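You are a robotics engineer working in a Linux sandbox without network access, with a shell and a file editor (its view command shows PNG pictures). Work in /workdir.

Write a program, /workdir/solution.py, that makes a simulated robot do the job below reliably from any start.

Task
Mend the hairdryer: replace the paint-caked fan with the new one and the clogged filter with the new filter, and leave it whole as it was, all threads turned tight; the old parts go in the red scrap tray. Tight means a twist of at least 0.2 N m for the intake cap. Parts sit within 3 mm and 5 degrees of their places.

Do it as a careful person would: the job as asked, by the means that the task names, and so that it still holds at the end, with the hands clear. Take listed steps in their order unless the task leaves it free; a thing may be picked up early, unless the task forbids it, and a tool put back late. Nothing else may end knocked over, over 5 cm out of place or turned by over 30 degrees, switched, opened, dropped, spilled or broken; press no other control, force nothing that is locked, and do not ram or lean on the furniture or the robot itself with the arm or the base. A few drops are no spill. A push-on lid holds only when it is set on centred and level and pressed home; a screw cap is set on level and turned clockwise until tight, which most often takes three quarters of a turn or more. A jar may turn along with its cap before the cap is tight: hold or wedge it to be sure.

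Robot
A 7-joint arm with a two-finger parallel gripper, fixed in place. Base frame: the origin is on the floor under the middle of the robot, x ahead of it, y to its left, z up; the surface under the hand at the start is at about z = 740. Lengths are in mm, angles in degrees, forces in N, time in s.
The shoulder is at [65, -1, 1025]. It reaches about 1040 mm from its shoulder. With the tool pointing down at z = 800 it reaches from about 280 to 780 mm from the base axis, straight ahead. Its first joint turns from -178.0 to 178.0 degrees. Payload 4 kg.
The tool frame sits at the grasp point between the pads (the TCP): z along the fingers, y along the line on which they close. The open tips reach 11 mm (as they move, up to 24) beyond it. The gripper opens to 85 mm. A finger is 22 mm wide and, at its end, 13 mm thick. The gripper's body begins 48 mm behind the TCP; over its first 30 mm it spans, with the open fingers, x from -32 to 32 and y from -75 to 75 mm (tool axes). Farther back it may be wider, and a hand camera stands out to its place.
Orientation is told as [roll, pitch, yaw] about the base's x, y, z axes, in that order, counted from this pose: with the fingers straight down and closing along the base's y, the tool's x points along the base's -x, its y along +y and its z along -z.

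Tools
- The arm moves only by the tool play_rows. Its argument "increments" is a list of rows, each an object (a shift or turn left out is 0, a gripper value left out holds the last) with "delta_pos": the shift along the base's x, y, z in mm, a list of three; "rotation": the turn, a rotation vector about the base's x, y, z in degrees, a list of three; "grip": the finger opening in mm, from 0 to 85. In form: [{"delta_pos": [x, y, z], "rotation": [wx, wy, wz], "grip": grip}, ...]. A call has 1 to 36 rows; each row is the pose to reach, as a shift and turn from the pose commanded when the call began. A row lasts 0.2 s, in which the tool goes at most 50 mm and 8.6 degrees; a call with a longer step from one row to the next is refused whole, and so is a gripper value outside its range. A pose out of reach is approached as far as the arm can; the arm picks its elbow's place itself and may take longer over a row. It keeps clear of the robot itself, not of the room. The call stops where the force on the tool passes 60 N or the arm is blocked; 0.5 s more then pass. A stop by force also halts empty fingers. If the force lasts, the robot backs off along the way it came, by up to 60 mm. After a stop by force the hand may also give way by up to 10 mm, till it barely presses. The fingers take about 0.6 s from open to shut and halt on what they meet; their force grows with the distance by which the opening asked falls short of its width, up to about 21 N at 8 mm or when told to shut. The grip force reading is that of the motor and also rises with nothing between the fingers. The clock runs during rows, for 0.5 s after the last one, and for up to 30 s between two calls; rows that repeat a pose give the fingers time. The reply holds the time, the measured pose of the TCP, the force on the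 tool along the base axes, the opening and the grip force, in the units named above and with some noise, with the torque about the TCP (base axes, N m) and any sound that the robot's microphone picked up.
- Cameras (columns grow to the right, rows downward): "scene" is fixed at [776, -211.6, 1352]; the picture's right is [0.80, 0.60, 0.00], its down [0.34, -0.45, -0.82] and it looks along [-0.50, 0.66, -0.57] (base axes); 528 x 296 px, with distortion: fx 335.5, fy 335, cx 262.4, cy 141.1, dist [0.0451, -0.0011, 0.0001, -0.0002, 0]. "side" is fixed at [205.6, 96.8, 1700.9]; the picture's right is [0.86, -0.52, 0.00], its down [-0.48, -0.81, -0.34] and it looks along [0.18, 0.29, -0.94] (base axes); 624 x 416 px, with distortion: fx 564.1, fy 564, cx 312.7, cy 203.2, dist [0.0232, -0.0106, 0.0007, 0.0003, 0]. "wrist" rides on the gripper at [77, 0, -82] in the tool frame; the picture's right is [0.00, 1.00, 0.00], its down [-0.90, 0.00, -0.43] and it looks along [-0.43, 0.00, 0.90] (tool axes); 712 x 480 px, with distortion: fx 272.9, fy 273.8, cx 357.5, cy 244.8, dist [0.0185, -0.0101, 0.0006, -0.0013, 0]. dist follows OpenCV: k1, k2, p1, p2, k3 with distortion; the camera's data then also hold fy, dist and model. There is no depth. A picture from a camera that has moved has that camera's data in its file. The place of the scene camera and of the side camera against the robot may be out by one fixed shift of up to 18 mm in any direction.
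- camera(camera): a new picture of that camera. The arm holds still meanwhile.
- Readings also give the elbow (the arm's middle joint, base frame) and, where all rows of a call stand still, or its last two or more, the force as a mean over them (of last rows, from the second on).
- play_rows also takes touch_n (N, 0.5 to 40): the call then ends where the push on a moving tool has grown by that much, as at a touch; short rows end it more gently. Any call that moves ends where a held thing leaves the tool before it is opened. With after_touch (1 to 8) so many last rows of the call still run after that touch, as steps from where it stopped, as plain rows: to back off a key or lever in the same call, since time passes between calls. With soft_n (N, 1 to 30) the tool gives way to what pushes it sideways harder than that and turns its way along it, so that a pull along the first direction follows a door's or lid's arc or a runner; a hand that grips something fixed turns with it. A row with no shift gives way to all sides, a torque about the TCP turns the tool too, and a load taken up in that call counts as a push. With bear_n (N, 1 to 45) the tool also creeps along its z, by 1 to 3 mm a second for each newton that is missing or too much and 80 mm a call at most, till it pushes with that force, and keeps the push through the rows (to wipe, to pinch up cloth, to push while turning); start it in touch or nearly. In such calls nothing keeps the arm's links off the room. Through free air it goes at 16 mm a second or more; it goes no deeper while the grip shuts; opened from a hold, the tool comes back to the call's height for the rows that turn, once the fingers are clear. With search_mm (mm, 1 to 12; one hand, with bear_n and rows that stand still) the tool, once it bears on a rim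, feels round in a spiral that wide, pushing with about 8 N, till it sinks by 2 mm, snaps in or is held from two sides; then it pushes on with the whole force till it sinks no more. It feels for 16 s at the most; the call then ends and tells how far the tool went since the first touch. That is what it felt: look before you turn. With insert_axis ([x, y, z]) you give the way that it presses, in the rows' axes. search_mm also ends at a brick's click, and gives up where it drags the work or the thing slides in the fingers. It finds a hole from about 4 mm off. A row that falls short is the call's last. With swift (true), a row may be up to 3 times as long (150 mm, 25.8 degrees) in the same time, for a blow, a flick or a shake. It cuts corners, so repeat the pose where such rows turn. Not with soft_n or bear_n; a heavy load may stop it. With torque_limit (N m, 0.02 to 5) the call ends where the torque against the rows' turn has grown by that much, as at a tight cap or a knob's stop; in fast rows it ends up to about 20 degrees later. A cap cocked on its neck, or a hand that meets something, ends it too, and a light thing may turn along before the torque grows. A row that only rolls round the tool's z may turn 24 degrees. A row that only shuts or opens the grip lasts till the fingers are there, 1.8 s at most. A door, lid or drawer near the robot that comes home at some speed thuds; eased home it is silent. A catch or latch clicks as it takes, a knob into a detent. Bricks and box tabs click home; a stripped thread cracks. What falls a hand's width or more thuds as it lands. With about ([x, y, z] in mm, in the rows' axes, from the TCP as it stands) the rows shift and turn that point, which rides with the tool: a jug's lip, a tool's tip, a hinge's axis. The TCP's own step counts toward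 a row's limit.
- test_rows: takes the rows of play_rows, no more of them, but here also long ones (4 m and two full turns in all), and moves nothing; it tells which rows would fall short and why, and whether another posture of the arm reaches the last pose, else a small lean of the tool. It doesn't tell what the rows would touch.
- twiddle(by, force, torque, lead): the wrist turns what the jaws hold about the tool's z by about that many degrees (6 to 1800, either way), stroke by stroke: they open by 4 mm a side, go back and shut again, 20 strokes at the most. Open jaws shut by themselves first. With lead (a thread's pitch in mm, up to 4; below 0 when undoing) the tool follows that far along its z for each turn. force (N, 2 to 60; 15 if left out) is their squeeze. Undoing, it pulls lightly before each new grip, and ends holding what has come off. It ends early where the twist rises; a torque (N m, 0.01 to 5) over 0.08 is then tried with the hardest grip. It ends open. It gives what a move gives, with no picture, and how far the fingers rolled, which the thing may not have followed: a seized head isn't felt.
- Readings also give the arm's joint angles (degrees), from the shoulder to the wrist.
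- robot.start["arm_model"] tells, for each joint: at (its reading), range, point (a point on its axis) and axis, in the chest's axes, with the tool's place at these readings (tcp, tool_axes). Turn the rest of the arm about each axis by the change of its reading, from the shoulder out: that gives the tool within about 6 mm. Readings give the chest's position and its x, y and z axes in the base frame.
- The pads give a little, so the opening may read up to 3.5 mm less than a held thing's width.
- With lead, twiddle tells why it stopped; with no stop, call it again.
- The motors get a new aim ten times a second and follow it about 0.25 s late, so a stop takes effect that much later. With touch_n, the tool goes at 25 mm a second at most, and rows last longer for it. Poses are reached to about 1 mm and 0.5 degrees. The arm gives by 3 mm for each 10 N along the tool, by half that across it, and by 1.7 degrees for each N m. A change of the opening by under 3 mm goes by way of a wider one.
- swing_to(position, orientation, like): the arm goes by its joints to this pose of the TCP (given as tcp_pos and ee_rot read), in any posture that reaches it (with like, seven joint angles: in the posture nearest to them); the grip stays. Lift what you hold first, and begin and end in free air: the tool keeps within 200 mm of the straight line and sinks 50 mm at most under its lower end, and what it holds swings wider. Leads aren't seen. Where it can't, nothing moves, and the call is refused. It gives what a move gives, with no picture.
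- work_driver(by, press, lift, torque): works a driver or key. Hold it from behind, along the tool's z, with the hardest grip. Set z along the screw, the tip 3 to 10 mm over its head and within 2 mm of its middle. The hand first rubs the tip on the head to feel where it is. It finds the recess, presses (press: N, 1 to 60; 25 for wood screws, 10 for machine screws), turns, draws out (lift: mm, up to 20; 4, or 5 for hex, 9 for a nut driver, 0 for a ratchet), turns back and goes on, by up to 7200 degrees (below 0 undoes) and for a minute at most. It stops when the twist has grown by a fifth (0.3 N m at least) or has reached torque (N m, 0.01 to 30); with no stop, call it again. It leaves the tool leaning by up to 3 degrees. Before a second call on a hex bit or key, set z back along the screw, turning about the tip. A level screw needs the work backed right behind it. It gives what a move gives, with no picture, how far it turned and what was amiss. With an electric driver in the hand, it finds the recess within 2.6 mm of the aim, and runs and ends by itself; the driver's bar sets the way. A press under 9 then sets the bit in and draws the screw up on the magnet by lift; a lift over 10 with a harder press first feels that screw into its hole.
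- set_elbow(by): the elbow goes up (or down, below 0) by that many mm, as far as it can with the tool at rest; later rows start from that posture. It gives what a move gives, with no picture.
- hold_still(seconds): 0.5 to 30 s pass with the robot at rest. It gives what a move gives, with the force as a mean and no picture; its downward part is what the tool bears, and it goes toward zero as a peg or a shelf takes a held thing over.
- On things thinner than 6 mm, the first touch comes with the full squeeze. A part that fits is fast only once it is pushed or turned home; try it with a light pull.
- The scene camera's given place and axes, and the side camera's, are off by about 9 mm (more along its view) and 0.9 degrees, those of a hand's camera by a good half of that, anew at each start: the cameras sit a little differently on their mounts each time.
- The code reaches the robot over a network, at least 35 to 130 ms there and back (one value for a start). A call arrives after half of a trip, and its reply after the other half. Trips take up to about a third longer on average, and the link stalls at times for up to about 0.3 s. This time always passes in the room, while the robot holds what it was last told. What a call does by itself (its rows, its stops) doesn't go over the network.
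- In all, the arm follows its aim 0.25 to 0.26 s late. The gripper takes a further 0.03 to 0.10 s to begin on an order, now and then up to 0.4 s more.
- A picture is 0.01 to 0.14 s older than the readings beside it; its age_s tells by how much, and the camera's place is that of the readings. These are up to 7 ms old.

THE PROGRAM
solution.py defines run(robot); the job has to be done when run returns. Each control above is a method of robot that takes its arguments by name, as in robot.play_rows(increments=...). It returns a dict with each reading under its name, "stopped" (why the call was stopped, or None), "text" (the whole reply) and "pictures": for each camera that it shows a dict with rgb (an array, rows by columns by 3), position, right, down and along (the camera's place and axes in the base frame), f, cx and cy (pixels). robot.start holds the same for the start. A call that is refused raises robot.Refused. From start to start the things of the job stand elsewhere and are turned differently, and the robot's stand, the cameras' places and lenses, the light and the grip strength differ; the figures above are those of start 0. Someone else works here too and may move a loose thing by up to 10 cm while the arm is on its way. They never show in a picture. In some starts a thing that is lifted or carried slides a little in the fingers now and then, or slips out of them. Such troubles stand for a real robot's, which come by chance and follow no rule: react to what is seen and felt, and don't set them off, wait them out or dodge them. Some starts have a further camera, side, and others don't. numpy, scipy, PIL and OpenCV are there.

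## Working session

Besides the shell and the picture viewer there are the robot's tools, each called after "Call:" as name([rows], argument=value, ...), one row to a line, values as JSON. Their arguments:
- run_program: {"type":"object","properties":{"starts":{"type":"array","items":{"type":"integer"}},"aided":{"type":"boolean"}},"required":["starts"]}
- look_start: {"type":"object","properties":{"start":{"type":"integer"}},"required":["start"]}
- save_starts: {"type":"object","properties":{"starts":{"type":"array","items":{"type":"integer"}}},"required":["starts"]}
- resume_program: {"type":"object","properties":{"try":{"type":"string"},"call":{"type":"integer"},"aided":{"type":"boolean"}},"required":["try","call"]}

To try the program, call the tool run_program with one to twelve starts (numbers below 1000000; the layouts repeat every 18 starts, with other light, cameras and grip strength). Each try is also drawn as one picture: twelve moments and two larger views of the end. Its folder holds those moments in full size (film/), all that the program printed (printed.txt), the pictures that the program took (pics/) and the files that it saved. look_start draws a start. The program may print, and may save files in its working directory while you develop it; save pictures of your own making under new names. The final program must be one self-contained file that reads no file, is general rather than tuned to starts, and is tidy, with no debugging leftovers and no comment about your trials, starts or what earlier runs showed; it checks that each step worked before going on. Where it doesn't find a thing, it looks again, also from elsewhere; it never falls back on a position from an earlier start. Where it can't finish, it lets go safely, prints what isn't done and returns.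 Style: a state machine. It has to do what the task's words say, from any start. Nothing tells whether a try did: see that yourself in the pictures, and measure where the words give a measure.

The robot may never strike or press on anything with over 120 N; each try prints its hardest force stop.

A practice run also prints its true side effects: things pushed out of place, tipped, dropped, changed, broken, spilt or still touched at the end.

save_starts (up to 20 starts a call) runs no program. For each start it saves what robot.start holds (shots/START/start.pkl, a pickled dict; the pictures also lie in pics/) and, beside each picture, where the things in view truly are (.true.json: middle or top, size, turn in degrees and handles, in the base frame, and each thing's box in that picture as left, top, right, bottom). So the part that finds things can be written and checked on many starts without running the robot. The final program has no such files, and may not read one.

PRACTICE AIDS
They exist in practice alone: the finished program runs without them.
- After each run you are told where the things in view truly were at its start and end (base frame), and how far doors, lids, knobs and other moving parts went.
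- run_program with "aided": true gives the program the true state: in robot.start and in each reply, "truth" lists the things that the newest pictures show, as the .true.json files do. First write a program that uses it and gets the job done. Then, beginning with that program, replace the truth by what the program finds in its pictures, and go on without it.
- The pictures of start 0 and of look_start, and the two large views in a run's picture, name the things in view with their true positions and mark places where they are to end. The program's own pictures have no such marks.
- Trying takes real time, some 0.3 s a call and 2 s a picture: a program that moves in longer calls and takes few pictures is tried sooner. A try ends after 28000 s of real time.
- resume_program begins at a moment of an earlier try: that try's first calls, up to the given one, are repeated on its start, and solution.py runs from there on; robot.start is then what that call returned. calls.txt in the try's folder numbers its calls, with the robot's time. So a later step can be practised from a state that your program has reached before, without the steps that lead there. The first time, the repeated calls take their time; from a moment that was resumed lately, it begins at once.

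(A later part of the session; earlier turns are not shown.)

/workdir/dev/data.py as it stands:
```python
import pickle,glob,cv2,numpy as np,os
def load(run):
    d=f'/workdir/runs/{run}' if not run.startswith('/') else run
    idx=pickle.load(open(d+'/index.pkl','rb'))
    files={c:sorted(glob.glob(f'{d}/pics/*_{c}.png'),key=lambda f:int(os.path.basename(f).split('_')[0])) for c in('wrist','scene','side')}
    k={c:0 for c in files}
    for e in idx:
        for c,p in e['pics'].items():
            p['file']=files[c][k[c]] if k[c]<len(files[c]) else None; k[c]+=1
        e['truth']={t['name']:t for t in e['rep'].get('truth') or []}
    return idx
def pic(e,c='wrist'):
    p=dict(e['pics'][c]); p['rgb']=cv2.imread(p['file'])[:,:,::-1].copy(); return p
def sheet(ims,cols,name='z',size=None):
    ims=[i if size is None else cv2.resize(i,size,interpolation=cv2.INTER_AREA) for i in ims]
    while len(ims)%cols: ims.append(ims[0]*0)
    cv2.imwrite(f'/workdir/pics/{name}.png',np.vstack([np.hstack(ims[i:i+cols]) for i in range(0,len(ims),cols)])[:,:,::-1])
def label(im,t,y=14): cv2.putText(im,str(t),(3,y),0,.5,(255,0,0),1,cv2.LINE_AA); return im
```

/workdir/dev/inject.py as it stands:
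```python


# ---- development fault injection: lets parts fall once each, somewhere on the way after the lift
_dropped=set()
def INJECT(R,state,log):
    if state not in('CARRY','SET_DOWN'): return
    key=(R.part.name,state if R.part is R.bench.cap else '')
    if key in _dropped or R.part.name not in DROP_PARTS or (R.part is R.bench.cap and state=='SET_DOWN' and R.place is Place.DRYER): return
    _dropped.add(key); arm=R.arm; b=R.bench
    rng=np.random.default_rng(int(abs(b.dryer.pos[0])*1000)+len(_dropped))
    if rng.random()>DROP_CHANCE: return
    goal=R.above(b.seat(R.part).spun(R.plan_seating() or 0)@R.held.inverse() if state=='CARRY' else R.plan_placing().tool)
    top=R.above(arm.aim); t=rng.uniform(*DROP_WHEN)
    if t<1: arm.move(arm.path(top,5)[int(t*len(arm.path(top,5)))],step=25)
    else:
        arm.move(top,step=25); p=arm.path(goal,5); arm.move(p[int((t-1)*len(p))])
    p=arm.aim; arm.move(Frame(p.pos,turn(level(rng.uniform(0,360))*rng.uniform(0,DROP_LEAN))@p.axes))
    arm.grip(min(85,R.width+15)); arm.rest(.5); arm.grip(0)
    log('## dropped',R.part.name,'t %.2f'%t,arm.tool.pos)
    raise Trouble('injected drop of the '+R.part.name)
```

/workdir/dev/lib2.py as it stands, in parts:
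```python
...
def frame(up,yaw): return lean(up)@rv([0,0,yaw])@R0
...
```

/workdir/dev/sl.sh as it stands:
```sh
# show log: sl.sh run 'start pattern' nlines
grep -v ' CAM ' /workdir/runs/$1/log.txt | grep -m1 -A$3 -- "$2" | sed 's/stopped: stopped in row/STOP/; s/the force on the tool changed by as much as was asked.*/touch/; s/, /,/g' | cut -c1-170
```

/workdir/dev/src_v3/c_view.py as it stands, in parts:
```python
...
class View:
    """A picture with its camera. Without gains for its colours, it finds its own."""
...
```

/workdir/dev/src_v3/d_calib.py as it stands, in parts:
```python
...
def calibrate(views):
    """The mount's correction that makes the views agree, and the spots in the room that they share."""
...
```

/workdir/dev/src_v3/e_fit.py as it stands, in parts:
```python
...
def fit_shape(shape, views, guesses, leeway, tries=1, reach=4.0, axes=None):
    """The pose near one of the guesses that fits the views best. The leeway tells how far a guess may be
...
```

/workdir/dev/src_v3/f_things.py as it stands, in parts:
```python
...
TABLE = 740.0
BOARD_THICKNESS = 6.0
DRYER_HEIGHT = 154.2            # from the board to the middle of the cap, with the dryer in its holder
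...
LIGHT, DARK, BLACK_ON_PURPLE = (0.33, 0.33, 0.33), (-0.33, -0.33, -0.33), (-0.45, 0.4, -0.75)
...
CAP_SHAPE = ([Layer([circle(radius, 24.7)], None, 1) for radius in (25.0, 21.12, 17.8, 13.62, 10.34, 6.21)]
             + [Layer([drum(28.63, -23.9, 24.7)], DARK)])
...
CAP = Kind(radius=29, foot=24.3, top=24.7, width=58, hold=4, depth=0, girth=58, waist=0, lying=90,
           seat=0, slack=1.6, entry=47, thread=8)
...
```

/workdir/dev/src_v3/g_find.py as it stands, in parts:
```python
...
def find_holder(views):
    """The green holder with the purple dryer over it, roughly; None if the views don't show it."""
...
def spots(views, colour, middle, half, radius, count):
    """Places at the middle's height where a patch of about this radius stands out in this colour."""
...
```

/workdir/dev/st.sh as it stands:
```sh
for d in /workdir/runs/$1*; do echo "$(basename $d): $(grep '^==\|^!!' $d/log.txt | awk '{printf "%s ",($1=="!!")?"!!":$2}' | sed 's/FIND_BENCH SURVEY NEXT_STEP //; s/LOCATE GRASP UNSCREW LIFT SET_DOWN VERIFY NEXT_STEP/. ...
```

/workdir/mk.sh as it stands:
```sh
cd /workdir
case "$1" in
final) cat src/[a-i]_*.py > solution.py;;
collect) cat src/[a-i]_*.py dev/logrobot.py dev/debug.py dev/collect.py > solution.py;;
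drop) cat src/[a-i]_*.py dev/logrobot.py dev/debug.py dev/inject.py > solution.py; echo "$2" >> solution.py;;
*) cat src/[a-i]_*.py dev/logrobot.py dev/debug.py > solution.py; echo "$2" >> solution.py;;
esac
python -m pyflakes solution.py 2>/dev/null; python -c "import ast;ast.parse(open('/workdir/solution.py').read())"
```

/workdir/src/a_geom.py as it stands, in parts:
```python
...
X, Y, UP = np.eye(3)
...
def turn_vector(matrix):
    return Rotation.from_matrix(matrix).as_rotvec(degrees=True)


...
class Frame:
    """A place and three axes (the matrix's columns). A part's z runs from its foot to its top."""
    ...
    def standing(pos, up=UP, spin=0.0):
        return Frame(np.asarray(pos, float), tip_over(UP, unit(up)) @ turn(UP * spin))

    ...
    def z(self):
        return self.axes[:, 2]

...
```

```bash
cd /workdir/dev; export OMP_NUM_THREADS=1; cat > t41.py <<'EOF'
from replay import *
import json
d='/workdir/runs/037_start501/pics/'
def pic(n):
    p=json.load(open(d+n+'.json')); p['rgb']=cv2.imread(d+n+'.png')[:,:,::-1].copy(); return p
print({k:v for k,v in pic('004_wrist').items() if k!='rgb'})
starts=[View(pic('000_'+c)) for c in('scene','side','wrist')]
holder=find_holder(starts); print('holder',holder)
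first=starts[2]
views=[View(pic('%03d_wrist'%n),first.gains) for n in(4,7,9,12,14,17)]
corr,points=calibrate(views); print(corr.pos,turn_vector(corr.axes),len(points))
for v in views: v.frame=v.given@corr
top = UP * (TABLE + BOARD_THICKNESS + DRYER_HEIGHT + CAP.top)
S=spots(views, DARK, holder * [1, 1, 0] + top, 130, CAP.radius, 4); print(S)
for s in S+[np.array([450,417,925.])]:
    f=fit_shape(CAP_SHAPE, views, [Frame.standing(s-UP*CAP.top)], [4, 4, 3, 2, 2, 0.01], tries=8, reach=5); print(s,f.score,f.count,f.frame.pos)
im=np.vstack([np.hstack([cv2.resize(v.rgb,None,fx=.55,fy=.55) for v in views[i:i+3]]) for i in(0,3)])
cv2.imwrite('/workdir/pics/z.png',im[:,:,::-1])
EOF
python t41.py
```

```text
{'position': [386.2, 347.2, 1142.7], 'right': [-0.0205, 0.9998, -0.0001], 'down': [0.9021, 0.0185, 0.4311], 'along': [0.431, 0.0087, -0.9023], 'f': 272.9, 'cx': 357.5, 'cy': 244.8, 'fy': 273.8, 'dist': [0.0185, -0.0101, 0.0006, -0.0013, 0], 'model': 'radial', 'age_s': 0.091}
holder [472. 408. 765.]
[-3.37 -2.93 -5.74] [-0.12  0.22 -0.39] 282
[array([452. , 423. , 924.9]), array([532. , 483. , 924.9]), array([362. , 318. , 924.9]), array([579.5, 468. , 924.9])]
[452.  423.  924.9] 0.43406281608747893 2845 [450.92 418.14 902.39]
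[532.  483.  924.9] 0.12035024419701021 1387 [531.01 487.14 902.32]
[362.  318.  924.9] 0.06183403364790388 2525 [365.52 316.09 901.04]
[579.5 468.  924.9] 0.1117078558104737 1272 [579.07 467.32 900.58]
[450. 417. 925.] 0.4389723973398901 2844 [450.92 418.17 902.64]
```

View /workdir/pics/z.png

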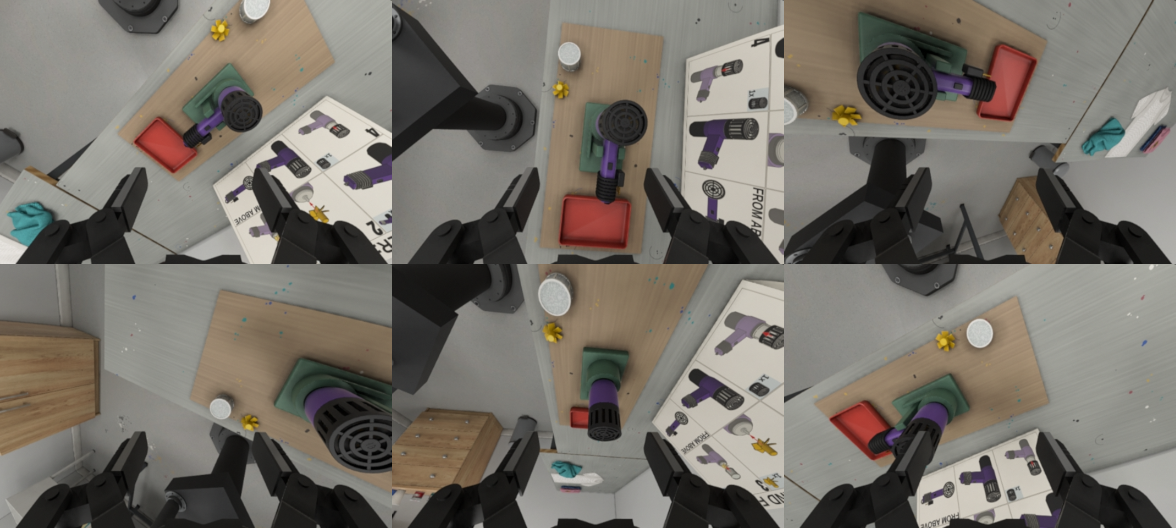

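```bash
cd /workdir; sh mk.sh
```

```text
(no output)
```

Call:
run_program(starts=[512,513,514,515,516,517,518,519,520,521,522,523], aided=true)

```text
start 512: the program ran to its end; ended at 323 s after 170 calls; force stops 0; side effects: none; picture: runs/038_start512/film.png
truly, at the start (base frame, mm): new fan middle [245.0, 411.0, 759.0], turned -52.0 degrees; new filter middle [174.0, 458.0, 764.0], turned -63.0 degrees; intake cap middle [344.0, 452.0, 901.0], turned -45.0 degrees; clogged filter middle [344.0, 452.0, 903.0], turned -45.0 degrees; red scrap tray top [501.0, 296.0, 750.0], turned -45.0 degrees; travel hairdryer middle [380.0, 416.0, 833.0], turned -45.0 degrees; iron holder middle [363.0, 433.0, 803.0], turned -45.0 degrees; scrap tray middle [501.0, 296.0, 757.0], turned -45.0 degrees; repair board middle [366.0, 430.0, 743.0], turned -45.0 degrees
truly, at the end (base frame, mm): new fan middle [344.0, 452.0, 904.0], turned -44.0 degrees; new filter middle [344.0, 451.0, 903.0], turned -77.0 degrees; intake cap middle [344.0, 452.0, 901.0], turned 61.0 degrees; paint-caked fan middle [522.0, 317.0, 763.0], turned -69.0 degrees; clogged filter middle [481.0, 274.0, 768.0], turned -86.0 degrees; red scrap tray top [501.0, 296.0, 750.0], turned -45.0 degrees; scrap tray middle [501.0, 296.0, 757.0], turned -45.0 degrees; travel hairdryer middle [380.0, 417.0, 833.0], turned -44.0 degrees; iron holder middle [363.0, 433.0, 803.0], turned -45.0 degrees; repair board middle [366.0, 430.0, 743.0], turned -45.0 degrees; hairdryer leaflet middle [618.0, 600.0, 873.0], turned -40.0 degrees
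The dryer has its new fan and filter, its cap is tight, and the old parts lie in the tray.
calls 170 pics 39 t 322.9 cpu 21

start 513: the program ran to its end; ended at 322 s after 162 calls; force stops 0; side effects: none; picture: runs/038_start513/film.png
truly, at the start (base frame, mm): new fan middle [381.0, 561.0, 759.0], turned 156.0 degrees; new filter middle [296.0, 484.0, 764.0], turned -1.0 degrees; intake cap middle [415.0, 452.0, 901.0], turned -45.0 degrees; clogged filter middle [415.0, 452.0, 903.0], turned -45.0 degrees; red scrap tray top [571.0, 296.0, 750.0], turned -45.0 degrees; travel hairdryer middle [451.0, 416.0, 833.0], turned -45.0 degrees; iron holder middle [433.0, 433.0, 803.0], turned -45.0 degrees
truly, at the end (base frame, mm): new fan middle [415.0, 452.0, 904.0], turned 135.0 degrees; new filter middle [415.0, 452.0, 903.0], turned -15.0 degrees; intake cap middle [415.0, 452.0, 901.0], turned 61.0 degrees; paint-caked fan middle [592.0, 316.0, 763.0], turned -70.0 degrees; clogged filter middle [549.0, 274.0, 768.0], turned -70.0 degrees; red scrap tray top [571.0, 296.0, 750.0], turned -45.0 degrees; scrap tray middle [571.0, 296.0, 757.0], turned -45.0 degrees; travel hairdryer middle [451.0, 417.0, 833.0], turned -44.0 degrees; iron holder middle [433.0, 433.0, 803.0], turned -45.0 degrees; repair board middle [437.0, 430.0, 743.0], turned -45.0 degrees; hairdryer leaflet middle [622.0, 671.0, 873.0], turned -36.0 degrees
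The dryer has its new fan and filter, its cap is tight, and the old parts lie in the tray.
calls 162 pics 38 t 321.8 cpu 23

start 514: the program ran to its end; ended at 381 s after 179 calls; force stops 0; side effects: none; picture: runs/038_start514/film.png
truly, at the start (base frame, mm): new fan middle [268.0, 467.0, 759.0], turned 145.0 degrees; new filter middle [282.0, 543.0, 762.0], turned -51.0 degrees; intake cap middle [450.0, 346.0, 901.0], turned -45.0 degrees; clogged filter middle [450.0, 346.0, 903.0], turned -45.0 degrees; red scrap tray top [607.0, 189.0, 750.0], turned -45.0 degrees; travel hairdryer middle [486.0, 310.0, 833.0], turned -45.0 degrees; scrap tray middle [607.0, 189.0, 757.0], turned -45.0 degrees; iron holder middle [469.0, 327.0, 803.0], turned -45.0 degrees; repair board middle [472.0, 324.0, 743.0], turned -45.0 degrees
truly, at the end (base frame, mm): new fan middle [451.0, 346.0, 904.0], turned 135.0 degrees; new filter middle [451.0, 346.0, 903.0], turned -89.0 degrees; intake cap middle [451.0, 346.0, 901.0], turned -52.0 degrees; paint-caked fan middle [586.0, 167.0, 763.0], turned -70.0 degrees; clogged filter middle [629.0, 212.0, 768.0], turned -54.0 degrees; red scrap tray top [607.0, 189.0, 750.0], turned -45.0 degrees; scrap tray middle [607.0, 189.0, 757.0], turned -45.0 degrees; travel hairdryer middle [486.0, 310.0, 833.0], turned -45.0 degrees; iron holder middle [469.0, 327.0, 803.0], turned -45.0 degrees; repair board middle [472.0, 324.0, 743.0], turned -45.0 degrees; hairdryer leaflet middle [662.0, 502.0, 873.0], turned -39.0 degrees
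The dryer has its new fan and filter, its cap is tight, and the old parts lie in the tray.
calls 179 pics 43 t 380.6 cpu 49

start 515: the program ran to its end; ended at 349 s after 171 calls; force stops 0; side effects: none; picture: runs/038_start515/film.png
truly, at the start (base frame, mm): new fan middle [211.0, 600.0, 757.0], turned -66.0 degrees; new filter middle [290.0, 622.0, 764.0], turned 83.0 degrees; intake cap middle [450.0, 488.0, 901.0], turned -45.0 degrees; clogged filter middle [450.0, 488.0, 903.0], turned -45.0 degrees; red scrap tray top [607.0, 331.0, 750.0], turned -45.0 degrees
truly, at the end (base frame, mm): new fan middle [450.0, 487.0, 904.0], turned -104.0 degrees; new filter middle [449.0, 487.0, 903.0], turned 70.0 degrees; intake cap middle [449.0, 487.0, 901.0], turned 138.0 degrees; paint-caked fan middle [628.0, 352.0, 763.0], turned -90.0 degrees; clogged filter middle [585.0, 311.0, 768.0], turned -38.0 degrees; red scrap tray top [607.0, 331.0, 750.0], turned -45.0 degrees; scrap tray middle [607.0, 331.0, 757.0], turned -45.0 degrees; travel hairdryer middle [486.0, 452.0, 833.0], turned -44.0 degrees; iron holder middle [469.0, 468.0, 803.0], turned -45.0 degrees; repair board middle [472.0, 465.0, 743.0], turned -45.0 degrees; hairdryer leaflet middle [713.0, 620.0, 873.0], turned -45.0 degrees
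Trouble in SET_DOWN: something is in the way of the intake cap
Trouble in SET_DOWN: something is in the way of the intake cap
The dryer has its new fan and filter, its cap is tight, and the old parts lie in the tray.
calls 171 pics 42 t 349.3 cpu 25

start 516: the program ran to its end; ended at 309 s after 155 calls; force stops 0; side effects: none; picture: runs/038_start516/film.png
truly, at the start (base frame, mm): new fan middle [342.0, 651.0, 759.0], turned 142.0 degrees; new filter middle [395.0, 585.0, 764.0], turned -113.0 degrees; intake cap middle [450.0, 488.0, 901.0], turned -45.0 degrees; clogged filter middle [450.0, 488.0, 903.0], turned -45.0 degrees; red scrap tray top [607.0, 331.0, 750.0], turned -45.0 degrees
truly, at the end (base frame, mm): new fan middle [450.0, 488.0, 904.0], turned 136.0 degrees; new filter middle [450.0, 488.0, 903.0], turned -128.0 degrees; intake cap middle [450.0, 488.0, 901.0], turned -60.0 degrees; paint-caked fan middle [587.0, 310.0, 763.0], turned -90.0 degrees; clogged filter middle [628.0, 351.0, 768.0], turned -146.0 degrees; red scrap tray top [607.0, 331.0, 750.0], turned -45.0 degrees; scrap tray middle [607.0, 331.0, 757.0], turned -45.0 degrees; travel hairdryer middle [486.0, 452.0, 833.0], turned -44.0 degrees; iron holder middle [469.0, 469.0, 803.0], turned -45.0 degrees; repair board middle [472.0, 465.0, 743.0], turned -45.0 degrees; hairdryer leaflet middle [745.0, 636.0, 873.0], turned -49.0 degrees
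The dryer has its new fan and filter, its cap is tight, and the old parts lie in the tray.
calls 155 pics 38 t 308.8 cpu 26

start 517: the program ran to its end; ended at 309 s after 157 calls; force stops 0; side effects: none; picture: runs/038_start517/film.png
truly, at the start (base frame, mm): new fan middle [309.0, 554.0, 757.0], turned -33.0 degrees; new filter middle [446.0, 520.0, 764.0], turned 41.0 degrees; intake cap middle [521.0, 417.0, 901.0], turned -45.0 degrees; clogged filter middle [521.0, 417.0, 903.0], turned -45.0 degrees; red scrap tray top [677.0, 260.0, 750.0], turned -45.0 degrees
truly, at the end (base frame, mm): new fan middle [522.0, 417.0, 904.0], turned -47.0 degrees; new filter middle [522.0, 417.0, 903.0], turned 26.0 degrees; intake cap middle [522.0, 417.0, 901.0], turned -49.0 degrees; paint-caked fan middle [657.0, 239.0, 763.0], turned -90.0 degrees; clogged filter middle [699.0, 282.0, 768.0], turned -130.0 degrees; red scrap tray top [677.0, 260.0, 750.0], turned -45.0 degrees; scrap tray middle [677.0, 260.0, 757.0], turned -45.0 degrees; travel hairdryer middle [557.0, 381.0, 833.0], turned -45.0 degrees; iron holder middle [540.0, 398.0, 803.0], turned -45.0 degrees; repair board middle [543.0, 395.0, 743.0], turned -45.0 degrees
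The dryer has its new fan and filter, its cap is tight, and the old parts lie in the tray.
calls 157 pics 38 t 308.7 cpu 23

start 518: the program ran to its end; ended at 323 s after 166 calls; force stops 0; side effects: none; picture: runs/038_start518/film.png
truly, at the start (base frame, mm): new fan middle [543.0, 378.0, 759.0], turned -55.0 degrees; new filter middle [492.0, 441.0, 764.0], turned 129.0 degrees; intake cap middle [450.0, 346.0, 901.0], turned -45.0 degrees; clogged filter middle [450.0, 346.0, 903.0], turned -45.0 degrees; red scrap tray top [607.0, 189.0, 750.0], turned -45.0 degrees; travel hairdryer middle [486.0, 310.0, 833.0], turned -45.0 degrees; scrap tray middle [607.0, 189.0, 757.0], turned -45.0 degrees; iron holder middle [469.0, 327.0, 803.0], turned -45.0 degrees; repair board middle [472.0, 324.0, 743.0], turned -45.0 degrees
truly, at the end (base frame, mm): new fan middle [450.0, 345.0, 904.0], turned -44.0 degrees; new filter middle [451.0, 345.0, 903.0], turned 130.0 degrees; intake cap middle [450.0, 346.0, 901.0], turned 73.0 degrees; paint-caked fan middle [586.0, 168.0, 763.0], turned -91.0 degrees; clogged filter middle [628.0, 210.0, 768.0], turned -69.0 degrees; red scrap tray top [607.0, 189.0, 750.0], turned -45.0 degrees; scrap tray middle [607.0, 189.0, 757.0], turned -45.0 degrees; travel hairdryer middle [487.0, 310.0, 833.0], turned -44.0 degrees; iron holder middle [469.0, 327.0, 803.0], turned -45.0 degrees; repair board middle [472.0, 324.0, 743.0], turned -45.0 degrees; hairdryer leaflet middle [654.0, 569.0, 873.0], turned -45.0 degrees
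The dryer has its new fan and filter, its cap is tight, and the old parts lie in the tray.
calls 166 pics 40 t 323.4 cpu 22

start 519: the program ran to its end; ended at 379 s after 181 calls; force stops 0; side effects: none; picture: runs/038_start519/film.png
truly, at the start (base frame, mm): new fan middle [316.0, 392.0, 759.0], turned 139.0 degrees; new filter middle [277.0, 454.0, 764.0], turned -165.0 degrees; intake cap middle [450.0, 417.0, 901.0], turned -45.0 degrees; clogged filter middle [450.0, 417.0, 903.0], turned -45.0 degrees; red scrap tray top [607.0, 260.0, 750.0], turned -45.0 degrees
truly, at the end (base frame, mm): new fan middle [450.0, 417.0, 904.0], turned 135.0 degrees; new filter middle [450.0, 417.0, 903.0], turned -179.0 degrees; intake cap middle [450.0, 417.0, 901.0], turned 87.0 degrees; paint-caked fan middle [636.0, 286.0, 763.0], turned -69.0 degrees; clogged filter middle [587.0, 238.0, 768.0], turned -69.0 degrees; red scrap tray top [607.0, 260.0, 750.0], turned -45.0 degrees; scrap tray middle [607.0, 260.0, 757.0], turned -45.0 degrees; travel hairdryer middle [486.0, 381.0, 833.0], turned -44.0 degrees; iron holder middle [469.0, 398.0, 803.0], turned -45.0 degrees; repair board middle [472.0, 394.0, 743.0], turned -45.0 degrees; hairdryer leaflet middle [670.0, 620.0, 873.0], turned -41.0 degrees
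The dryer has its new fan and filter, its cap is tight, and the old parts lie in the tray.
calls 181 pics 44 t 379.3 cpu 52

start 520: the program ran to its end; ended at 330 s after 169 calls; force stops 0; side effects: none; picture: runs/038_start520/film.png
truly, at the start (base frame, mm): new fan middle [233.0, 662.0, 759.0], turned -165.0 degrees; new filter middle [325.0, 684.0, 764.0], turned -138.0 degrees; intake cap middle [450.0, 559.0, 901.0], turned -45.0 degrees; clogged filter middle [450.0, 558.0, 903.0], turned -45.0 degrees; red scrap tray top [607.0, 402.0, 750.0], turned -45.0 degrees; travel hairdryer middle [486.0, 522.0, 833.0], turned -45.0 degrees
truly, at the end (base frame, mm): new fan middle [450.0, 558.0, 904.0], turned -164.0 degrees; new filter middle [450.0, 558.0, 903.0], turned -156.0 degrees; intake cap middle [450.0, 558.0, 901.0], turned -51.0 degrees; paint-caked fan middle [586.0, 380.0, 763.0], turned -73.0 degrees; clogged filter middle [628.0, 423.0, 768.0], turned -136.0 degrees; red scrap tray top [607.0, 402.0, 750.0], turned -45.0 degrees; scrap tray middle [607.0, 402.0, 757.0], turned -45.0 degrees; travel hairdryer middle [486.0, 523.0, 833.0], turned -44.0 degrees; iron holder middle [469.0, 539.0, 803.0], turned -45.0 degrees; repair board middle [472.0, 536.0, 743.0], turned -45.0 degrees; hairdryer leaflet middle [609.0, 751.0, 873.0], turned -48.0 degrees
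The dryer has its new fan and filter, its cap is tight, and the old parts lie in the tray.
calls 169 pics 39 t 329.4 cpu 23

start 521: the program ran to its end; ended at 327 s after 174 calls; force stops 0; side effects: none; picture: runs/038_start521/film.png
truly, at the start (base frame, mm): new fan middle [294.0, 741.0, 759.0], turned -169.0 degrees; new filter middle [284.0, 621.0, 764.0], turned -108.0 degrees; intake cap middle [344.0, 523.0, 901.0], turned -45.0 degrees; clogged filter middle [344.0, 523.0, 903.0], turned -45.0 degrees; red scrap tray top [501.0, 366.0, 750.0], turned -45.0 degrees; travel hairdryer middle [380.0, 487.0, 833.0], turned -45.0 degrees
truly, at the end (base frame, mm): new fan middle [344.0, 523.0, 904.0], turned -164.0 degrees; new filter middle [345.0, 522.0, 903.0], turned -122.0 degrees; intake cap middle [344.0, 523.0, 901.0], turned 77.0 degrees; paint-caked fan middle [481.0, 345.0, 763.0], turned 35.0 degrees; clogged filter middle [522.0, 387.0, 768.0], turned -84.0 degrees; red scrap tray top [501.0, 366.0, 750.0], turned -45.0 degrees; scrap tray middle [501.0, 366.0, 757.0], turned -45.0 degrees; travel hairdryer middle [380.0, 487.0, 833.0], turned -45.0 degrees; iron holder middle [363.0, 504.0, 803.0], turned -45.0 degrees; repair board middle [366.0, 501.0, 743.0], turned -45.0 degrees
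The dryer has its new fan and filter, its cap is tight, and the old parts lie in the tray.
calls 174 pics 39 t 327.4 cpu 20

start 522: the program ran to its end; ended at 327 s after 164 calls; force stops 0; side effects: none; picture: runs/038_start522/film.png
truly, at the start (base frame, mm): new fan middle [325.0, 561.0, 759.0], turned -1.0 degrees; new filter middle [195.0, 518.0, 762.0], turned -135.0 degrees; intake cap middle [379.0, 346.0, 901.0], turned -45.0 degrees; clogged filter middle [379.0, 346.0, 903.0], turned -45.0 degrees; red scrap tray top [536.0, 189.0, 750.0], turned -45.0 degrees; travel hairdryer middle [415.0, 310.0, 833.0], turned -45.0 degrees
truly, at the end (base frame, mm): new fan middle [379.0, 346.0, 904.0], turned 16.0 degrees; new filter middle [379.0, 345.0, 903.0], turned -166.0 degrees; intake cap middle [379.0, 346.0, 901.0], turned 76.0 degrees; paint-caked fan middle [510.0, 160.0, 763.0], turned -90.0 degrees; clogged filter middle [558.0, 209.0, 768.0], turned -70.0 degrees; red scrap tray top [536.0, 189.0, 750.0], turned -45.0 degrees; scrap tray middle [536.0, 189.0, 757.0], turned -45.0 degrees; travel hairdryer middle [416.0, 311.0, 833.0], turned -44.0 degrees; iron holder middle [398.0, 327.0, 803.0], turned -45.0 degrees; repair board middle [402.0, 324.0, 743.0], turned -45.0 degrees; hairdryer leaflet middle [566.0, 572.0, 873.0], turned -38.0 degrees
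The dryer has its new fan and filter, its cap is tight, and the old parts lie in the tray.
calls 164 pics 38 t 326.8 cpu 20

start 523: the program ran to its end; ended at 1085 s after 416 calls; force stops 0; side effects: none; picture: runs/038_start523/film.png
truly, at the start (base frame, mm): new fan middle [291.0, 556.0, 759.0], turned -154.0 degrees; new filter middle [443.0, 726.0, 764.0], turned -57.0 degrees; intake cap middle [485.0, 523.0, 901.0], turned -45.0 degrees; clogged filter middle [485.0, 523.0, 903.0], turned -45.0 degrees; red scrap tray top [642.0, 366.0, 750.0], turned -45.0 degrees; travel hairdryer middle [521.0, 487.0, 833.0], turned -45.0 degrees
truly, at the end (base frame, mm): new fan middle [486.0, 523.0, 904.0], turned -165.0 degrees; new filter middle [486.0, 523.0, 903.0], turned -126.0 degrees; intake cap middle [486.0, 523.0, 901.0], turned -55.0 degrees; paint-caked fan middle [664.0, 387.0, 763.0], turned 156.0 degrees; clogged filter middle [620.0, 345.0, 768.0], turned -30.0 degrees; red scrap tray top [642.0, 366.0, 750.0], turned -45.0 degrees; scrap tray middle [642.0, 366.0, 757.0], turned -45.0 degrees; travel hairdryer middle [522.0, 487.0, 833.0], turned -44.0 degrees; iron holder middle [504.0, 504.0, 803.0], turned -45.0 degrees; repair board middle [508.0, 501.0, 743.0], turned -45.0 degrees
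Trouble in CARRY: a move was stopped: stopped in row 6: the held thing left the tool; the commanded pose is now the measured one
Trouble in LOCATE: the new filter is not where it was
Trouble in SEARCH: the new filter was not found
The dryer has its new fan and filter, its cap is tight, and the old parts lie in the tray.
calls 416 pics 102 t 1084.5 cpu 370
```

```bash
cd /workdir; ls; ls runs | tail -30; cat mk.sh; sh dev/st.sh 038 | head -80
```

```text
dev
mk.sh
pics
runs
shots
solution.py
src
start0
tab.py
033_start411
034_start403
035_start412
035_start413
036_start412
036_start414
037_start500
037_start501
037_start502
037_start503
037_start504
037_start505
037_start506
037_start507
037_start508
037_start509
037_start510
037_start511
038_start512
038_start513
038_start514
038_start515
038_start516
038_start517
038_start518
038_start519
038_start520
038_start521
038_start522
038_start523
cd /workdir
case "$1" in
final) cat src/[a-i]_*.py > solution.py;;
collect) cat src/[a-i]_*.py dev/logrobot.py dev/debug.py dev/collect.py > solution.py;;
drop) cat src/[a-i]_*.py dev/logrobot.py dev/debug.py dev/inject.py > solution.py; echo "$2" >> solution.py;;
*) cat src/[a-i]_*.py dev/logrobot.py dev/debug.py > solution.py; echo "$2" >> solution.py;;
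esac
python -m pyflakes solution.py 2>/dev/null; python -c "import ast;ast.parse(open('/workdir/solution.py').read())"
038_start512: . . . + LGL CARRY ALIGN LOWER LOWER VERIFY > + end 
038_start513: . . . + + + end 
038_start514: SEARCH > . . . + + + end 
038_start515: LOCATE GRASP UNSCREW LIFT SET_DOWN !! RECOVER SET_DOWN !! RECOVER SET_DOWN VERIFY > . . + + + end 
038_start516: . . . + + + end 
038_start517: . . . + + + end 
038_start518: . . . LOCATE GRASP + + + end 
038_start519: SEARCH > . . . + LGL CARRY ALIGN LOWER LOWER VERIFY > + end 
038_start520: . . . + LGL CARRY ALIGN LOWER LOWER VERIFY > + end 
038_start521: . . . + LGL CARRY ALIGN LOWER LOWER VERIFY > + end 
038_start522: . . . + + + end 
038_start523: . . . + LGL CARRY !! RECOVER > SEARCH > LOCATE !! RECOVER > SEARCH !! RECOVER > SEARCH > LOCATE > LGL CARRY SET_DOWN VERIFY > SEARCH > LGL CARRY SET_DOWN VERIFY > SEARCH > LGL CARRY ALIGN LOWER LOWER VERIFY > LOCATE GRASP + end 
```

```bash
cd /workdir; sh dev/sl.sh 038_start515 '== SET_DOWN intake cap' 60; wc -l src/*.py; ls runs/038_start515 runs/038_start523
```

```text
== SET_DOWN intake cap call 20 cpu 10
21 play [2] t=97.7 p=[449.9,485.7,999.0] r=[2.2,0.4,39.1] F=[-0.4,0.0,-0.9] w=58.1 j4=42.7 j7=158.9 
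22 play [8] t=100.3 p=[453.7,369.9,998.6] r=[0.0,-0.2,-19.8] F=[0.7,0.0,0.3] w=58.1 j4=68.2 j7=108.9 
    fit look_with_part intake cap v1 0.64 566 [452.  371.1 992.6] tilt 1.3/131 ch [ 1.1  0.1  1.2  0.4 -1.1  0. ] TRUE [453.0,371.0,994.0] 1
24 play [8] t=102.9 p=[456.1,368.7,818.9] r=[-0.3,1.0,-20.0] F=[2.1,-2.9,-0.2] w=58.1 j4=82.6 j7=106.5 
25 play {'n': 7,'touch_n': 3} t=104.0 p=[456.1,369.6,817.2] r=[0.0,1.0,-20.1] F=[0.5,-2.8,0.2] w=58.1 j4=82.9 j7=106.4 stopped in row 2: touch
    fit look_with_part intake cap v1 0.66 568 [454.1 370.3 811.5] tilt 0.6/69 ch [ 0.  -0.  -0.   0.1 -0.1 -0. ] TRUE [456.0,370.0,812.0] 1
!!  Trouble('something is in the way of the intake cap')
== RECOVER intake cap call 26 cpu 10
27 hold {'seconds': 1.0} t=105.8 p=[455.8,369.5,817.5] r=[0.0,1.0,-20.3] F=[1.89,-1.56,-1.37] w=58.1 j4=82.9 j7=106.3 
28 play [8] t=108.0 p=[455.9,370.4,998.7] r=[0.1,0.9,-19.9] F=[-0.4,-0.3,-0.3] w=58.1 j4=67.1 j7=109.1 
== SET_DOWN intake cap call 28 cpu 10
29 play [1] t=109.0 p=[465.7,360.3,998.6] r=[0.1,1.0,-19.4] F=[0.4,0.4,0.0] w=58.1 j4=66.9 j7=111.1 
    fit look_with_part intake cap v1 0.64 567 [464.1 361.1 992.6] tilt 0.7/84 ch [-0.  -0.   0.   0.1 -0.1 -0. ] TRUE [465.0,360.0,993.0] 1
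31 play [8] t=111.6 p=[466.1,360.2,820.5] r=[0.1,0.9,-19.4] F=[0.9,-0.5,-0.6] w=58.1 j4=82.6 j7=108.1 
32 play {'n': 7,'touch_n': 3} t=113.8 p=[465.4,359.2,787.5] r=[0.1,0.9,-19.4] F=[-0.3,0.2,-0.9] w=58.1 j4=84.1 j7=107.3 stopped in row 7: touch
    fit look_with_part intake cap v1 0.64 566 [463.4 360.2 781.8] tilt 0.6/77 ch [ 0.1 -0.  -0.1 -0.1  0.1 -0. ] TRUE [465.0,360.0,783.0] 1
!!  Trouble('something is in the way of the intake cap')
== RECOVER intake cap call 33 cpu 11
34 hold {'seconds': 1.0} t=115.7 p=[465.4,359.2,787.5] r=[0.1,0.9,-19.4] F=[-0.16,-0.42,0.18] w=58.1 j4=84.1 j7=107.3 
35 play [9] t=118.1 p=[465.6,359.0,998.8] r=[0.1,0.9,-19.4] F=[0.3,0.7,-0.1] w=58.1 j4=67.2 j7=110.6 
== SET_DOWN intake cap call 35 cpu 11
36 play [12] t=121.2 p=[402.8,624.4,997.6] r=[3.1,10.6,-100.0] F=[0.3,0.4,-0.1] w=58.1 j4=30.6 j7=17.6 
    fit look_with_part intake cap v1 0.67 567 [402.5 627.  992.4] tilt 9.8/-114 ch [-0.   0.   0.1 -0.  -0.1 -0. ] TRUE [403.0,626.0,993.0] 10
    fit follow new filter v1 0.45 149 [289.  623.  764.5] tilt 1.7/-139 ch [ 0.1  0.7 -0.4  1.3 -1.5  0. ] TRUE [290.0,622.0,764.0] 0
    fit follow new fan v1 0.91 44 [211.6 601.  756.6] tilt 15.4/124 ch [ 0.4  1.4 -0.3 -1.4 -1.  -1.2] TRUE [211.0,600.0,757.0] 15
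38 play [8] t=124.0 p=[402.7,625.0,820.6] r=[0.2,1.5,-100.2] F=[-0.4,-0.6,-0.4] w=58.1 j4=28.8 j7=17.7 
39 play {'n': 7,'touch_n': 3} t=126.0 p=[402.5,624.4,784.7] r=[0.2,1.4,-100.2] F=[0.4,-0.8,-0.7] w=58.1 j4=31.5 j7=17.6 
40 play {'n': 13,'touch_n': 2.5} t=128.1 p=[402.5,624.9,775.8] r=[0.2,1.4,-100.2] F=[0.0,0.1,0.5] w=58.1 j4=31.8 j7=17.6 stopped in row 8: touch
41 play [1] t=129.1 p=[402.5,625.0,775.7] r=[0.1,0.9,-100.2] F=[-0.02,-0.18,0.35] w=68.1 j4=30.2 j7=17.6 
42 play [4] t=130.5 p=[401.7,625.4,821.1] r=[0.1,1.0,-100.2] F=[0.1,0.5,-0.6] w=68.1 j4=26.8 j7=17.6 
== VERIFY intake cap call 42 cpu 12
    fit follow intake cap v1 0.83 612 [402.1 626.5 769.7] tilt 0.2/-137 ch [ 0.  -0.3 -0.2 -0.6  0.2  0. ] TRUE [403.0,625.0,770.0] 0
== NEXT_STEP intake cap call 43 cpu 12
== LOCATE clogged filter call 43 cpu 12
44 play [6] t=132.8 p=[402.7,624.3,967.6] r=[2.6,8.9,-99.9] F=[0.4,-0.2,0.0] w=68.1 j4=31.6 j7=17.6 
45 play [5] t=134.9 p=[451.1,487.2,968.1] r=[-1.3,0.8,-106.0] F=[-0.3,0.2,0.8] w=70.2 j4=48.0 j7=21.9 
    fit follow_dryer dryer v1 0.42 117 [449.  488.  899.9] tilt 1.6/-48 ch [ 0.1  0.2  0.  -0.  -0.   0. ] 
    fit follow_dryer dryer v1 0.46 118 [449.  487.7 900.1] tilt 1.8/-54 ch [ 0.2  0.4  0.1 -0.3  0.   5.9] 
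    fit follow_dryer dryer v1 0.44 119 [448.9 487.7 900.1] tilt 1.8/-55 ch [ 0.2  0.4  0.1 -0.3  0.   5.1] 
    fit fit_on_seat paint-caked fan v1 0.05 99 [449.2 488.1 902.3] tilt 1.5/-47 ch [  0.   -0.    0.1   0.    0.  -20.4] 
    fit fit_on_seat clogged filter v1 0.83 116 [449.4 488.  902.6] tilt 1.5/-50 ch [-0.2  0.1  0.2 -0.   0.  -0. ] TRUE [450.0,487.0,903.0] 2
== GRASP clogged filter call 46 cpu 15
47 play [1] t=139.6 p=[452.0,485.9,950.2] r=[-1.4,0.8,-106.0] F=[0.0,0.1,-0.6] w=70.2 j4=50.4 j7=22.0 
48 play {'n': 8,'touch_n': 5} t=141.8 p=[450.3,487.6,912.7] r=[-1.3,0.8,-106.0] F=[-0.5,0.8,-1.0] w=70.2 j4=54.8 j7=21.7 
49 play [1] t=143.4 p=[450.5,487.4,912.7] r=[-1.3,0.8,-106.0] F=[0.07,0.07,-0.01] w=48.1 j4=54.9 j7=21.7 
== LIFT clogged filter call 49 cpu 15
    height 0.0 off [-0.1  0. ]
50 play {'n': 6,'touch_n': 4} t=145.2 p=[451.9,487.1,935.1] r=[-1.3,0.9,-106.0] F=[0.6,0.6,-0.2] w=48.1 j4=52.3 j7=21.8 
== SET_DOWN clogged filter call 50 cpu 15
51 play [3] t=146.6 p=[450.5,486.8,997.2] r=[-1.4,0.8,-105.9] F=[-0.5,0.9,-0.2] w=48.1 j4=43.3 j7=21.8 
52 play [7] t=149.4 p=[630.5,350.5,998.8] r=[1.6,1.5,-100.1] F=[0.0,-0.9,0.9] w=48.1 j4=26.0 j7=47.2 
    fit look_with_part clogged filter v1 0.92 118 [629.8 351.  987.6] tilt 2.0/-148 ch [-0.7 -0.1  0.6  0.1 -0.1 -0. ] TRUE [631.0,350.0,989.0] 2
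    fit follow_tray tray v1 0.87 137 [605.2 331.5 743.9] tilt 0.0/-44 ch [ 3.6  0.1  0.   0.   0.  -0.3] 
54 play [2] t=150.9 p=[584.7,311.4,997.5] r=[-0.2,0.2,-100.0] F=[0.5,-0.3,0.0] w=48.1 j4=47.9 j7=47.1 
55 play [8] t=153.2 p=[584.9,311.6,821.7] r=[-0.2,0.2,-100.0] F=[0.2,-0.7,0.0] w=48.1 j4=65.7 j7=46.6 
56 play {'n': 7,'touch_n': 3} t=155.2 p=[585.2,311.5,786.5] r=[-0.2,0.2,-100.0] F=[0.6,0.5,0.1] w=48.1 j4=67.1 j7=46.4 
57 play {'n': 13,'touch_n': 2.5} t=157.1 p=[585.2,311.5,778.3] r=[-0.2,0.2,-100.0] F=[0.3,-0.6,1.0] w=48.1 j4=67.3 j7=46.4 stopped in row 7: touch
58 play [1] t=158.1 p=[585.3,311.4,778.2] r=[-0.2,0.2,-100.1] F=[0.12,-0.21,-0.14] w=57.9 j4=67.3 j7=46.4 
59 play [4] t=160.3 p=[586.2,310.7,822.3] r=[-0.2,0.2,-100.1] F=[0.4,-0.7,0.3] w=57.9 j4=65.4 j7=46.6 
== VERIFY clogged filter call 59 cpu 16
  122 src/a_geom.py
  176 src/b_arm.py
   65 src/c_view.py
   67 src/d_calib.py
  141 src/e_fit.py
  179 src/f_things.py
  127 src/g_find.py
  326 src/h_bench.py
  466 src/i_job.py
 1669 total
runs/038_start515:
calls.txt
film
film.png
log.txt
pics
printed.txt
replies.pkl
solution.py

runs/038_start523:
calls.txt
film
film.png
log.txt
pics
printed.txt
replies.pkl
solution.py
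```

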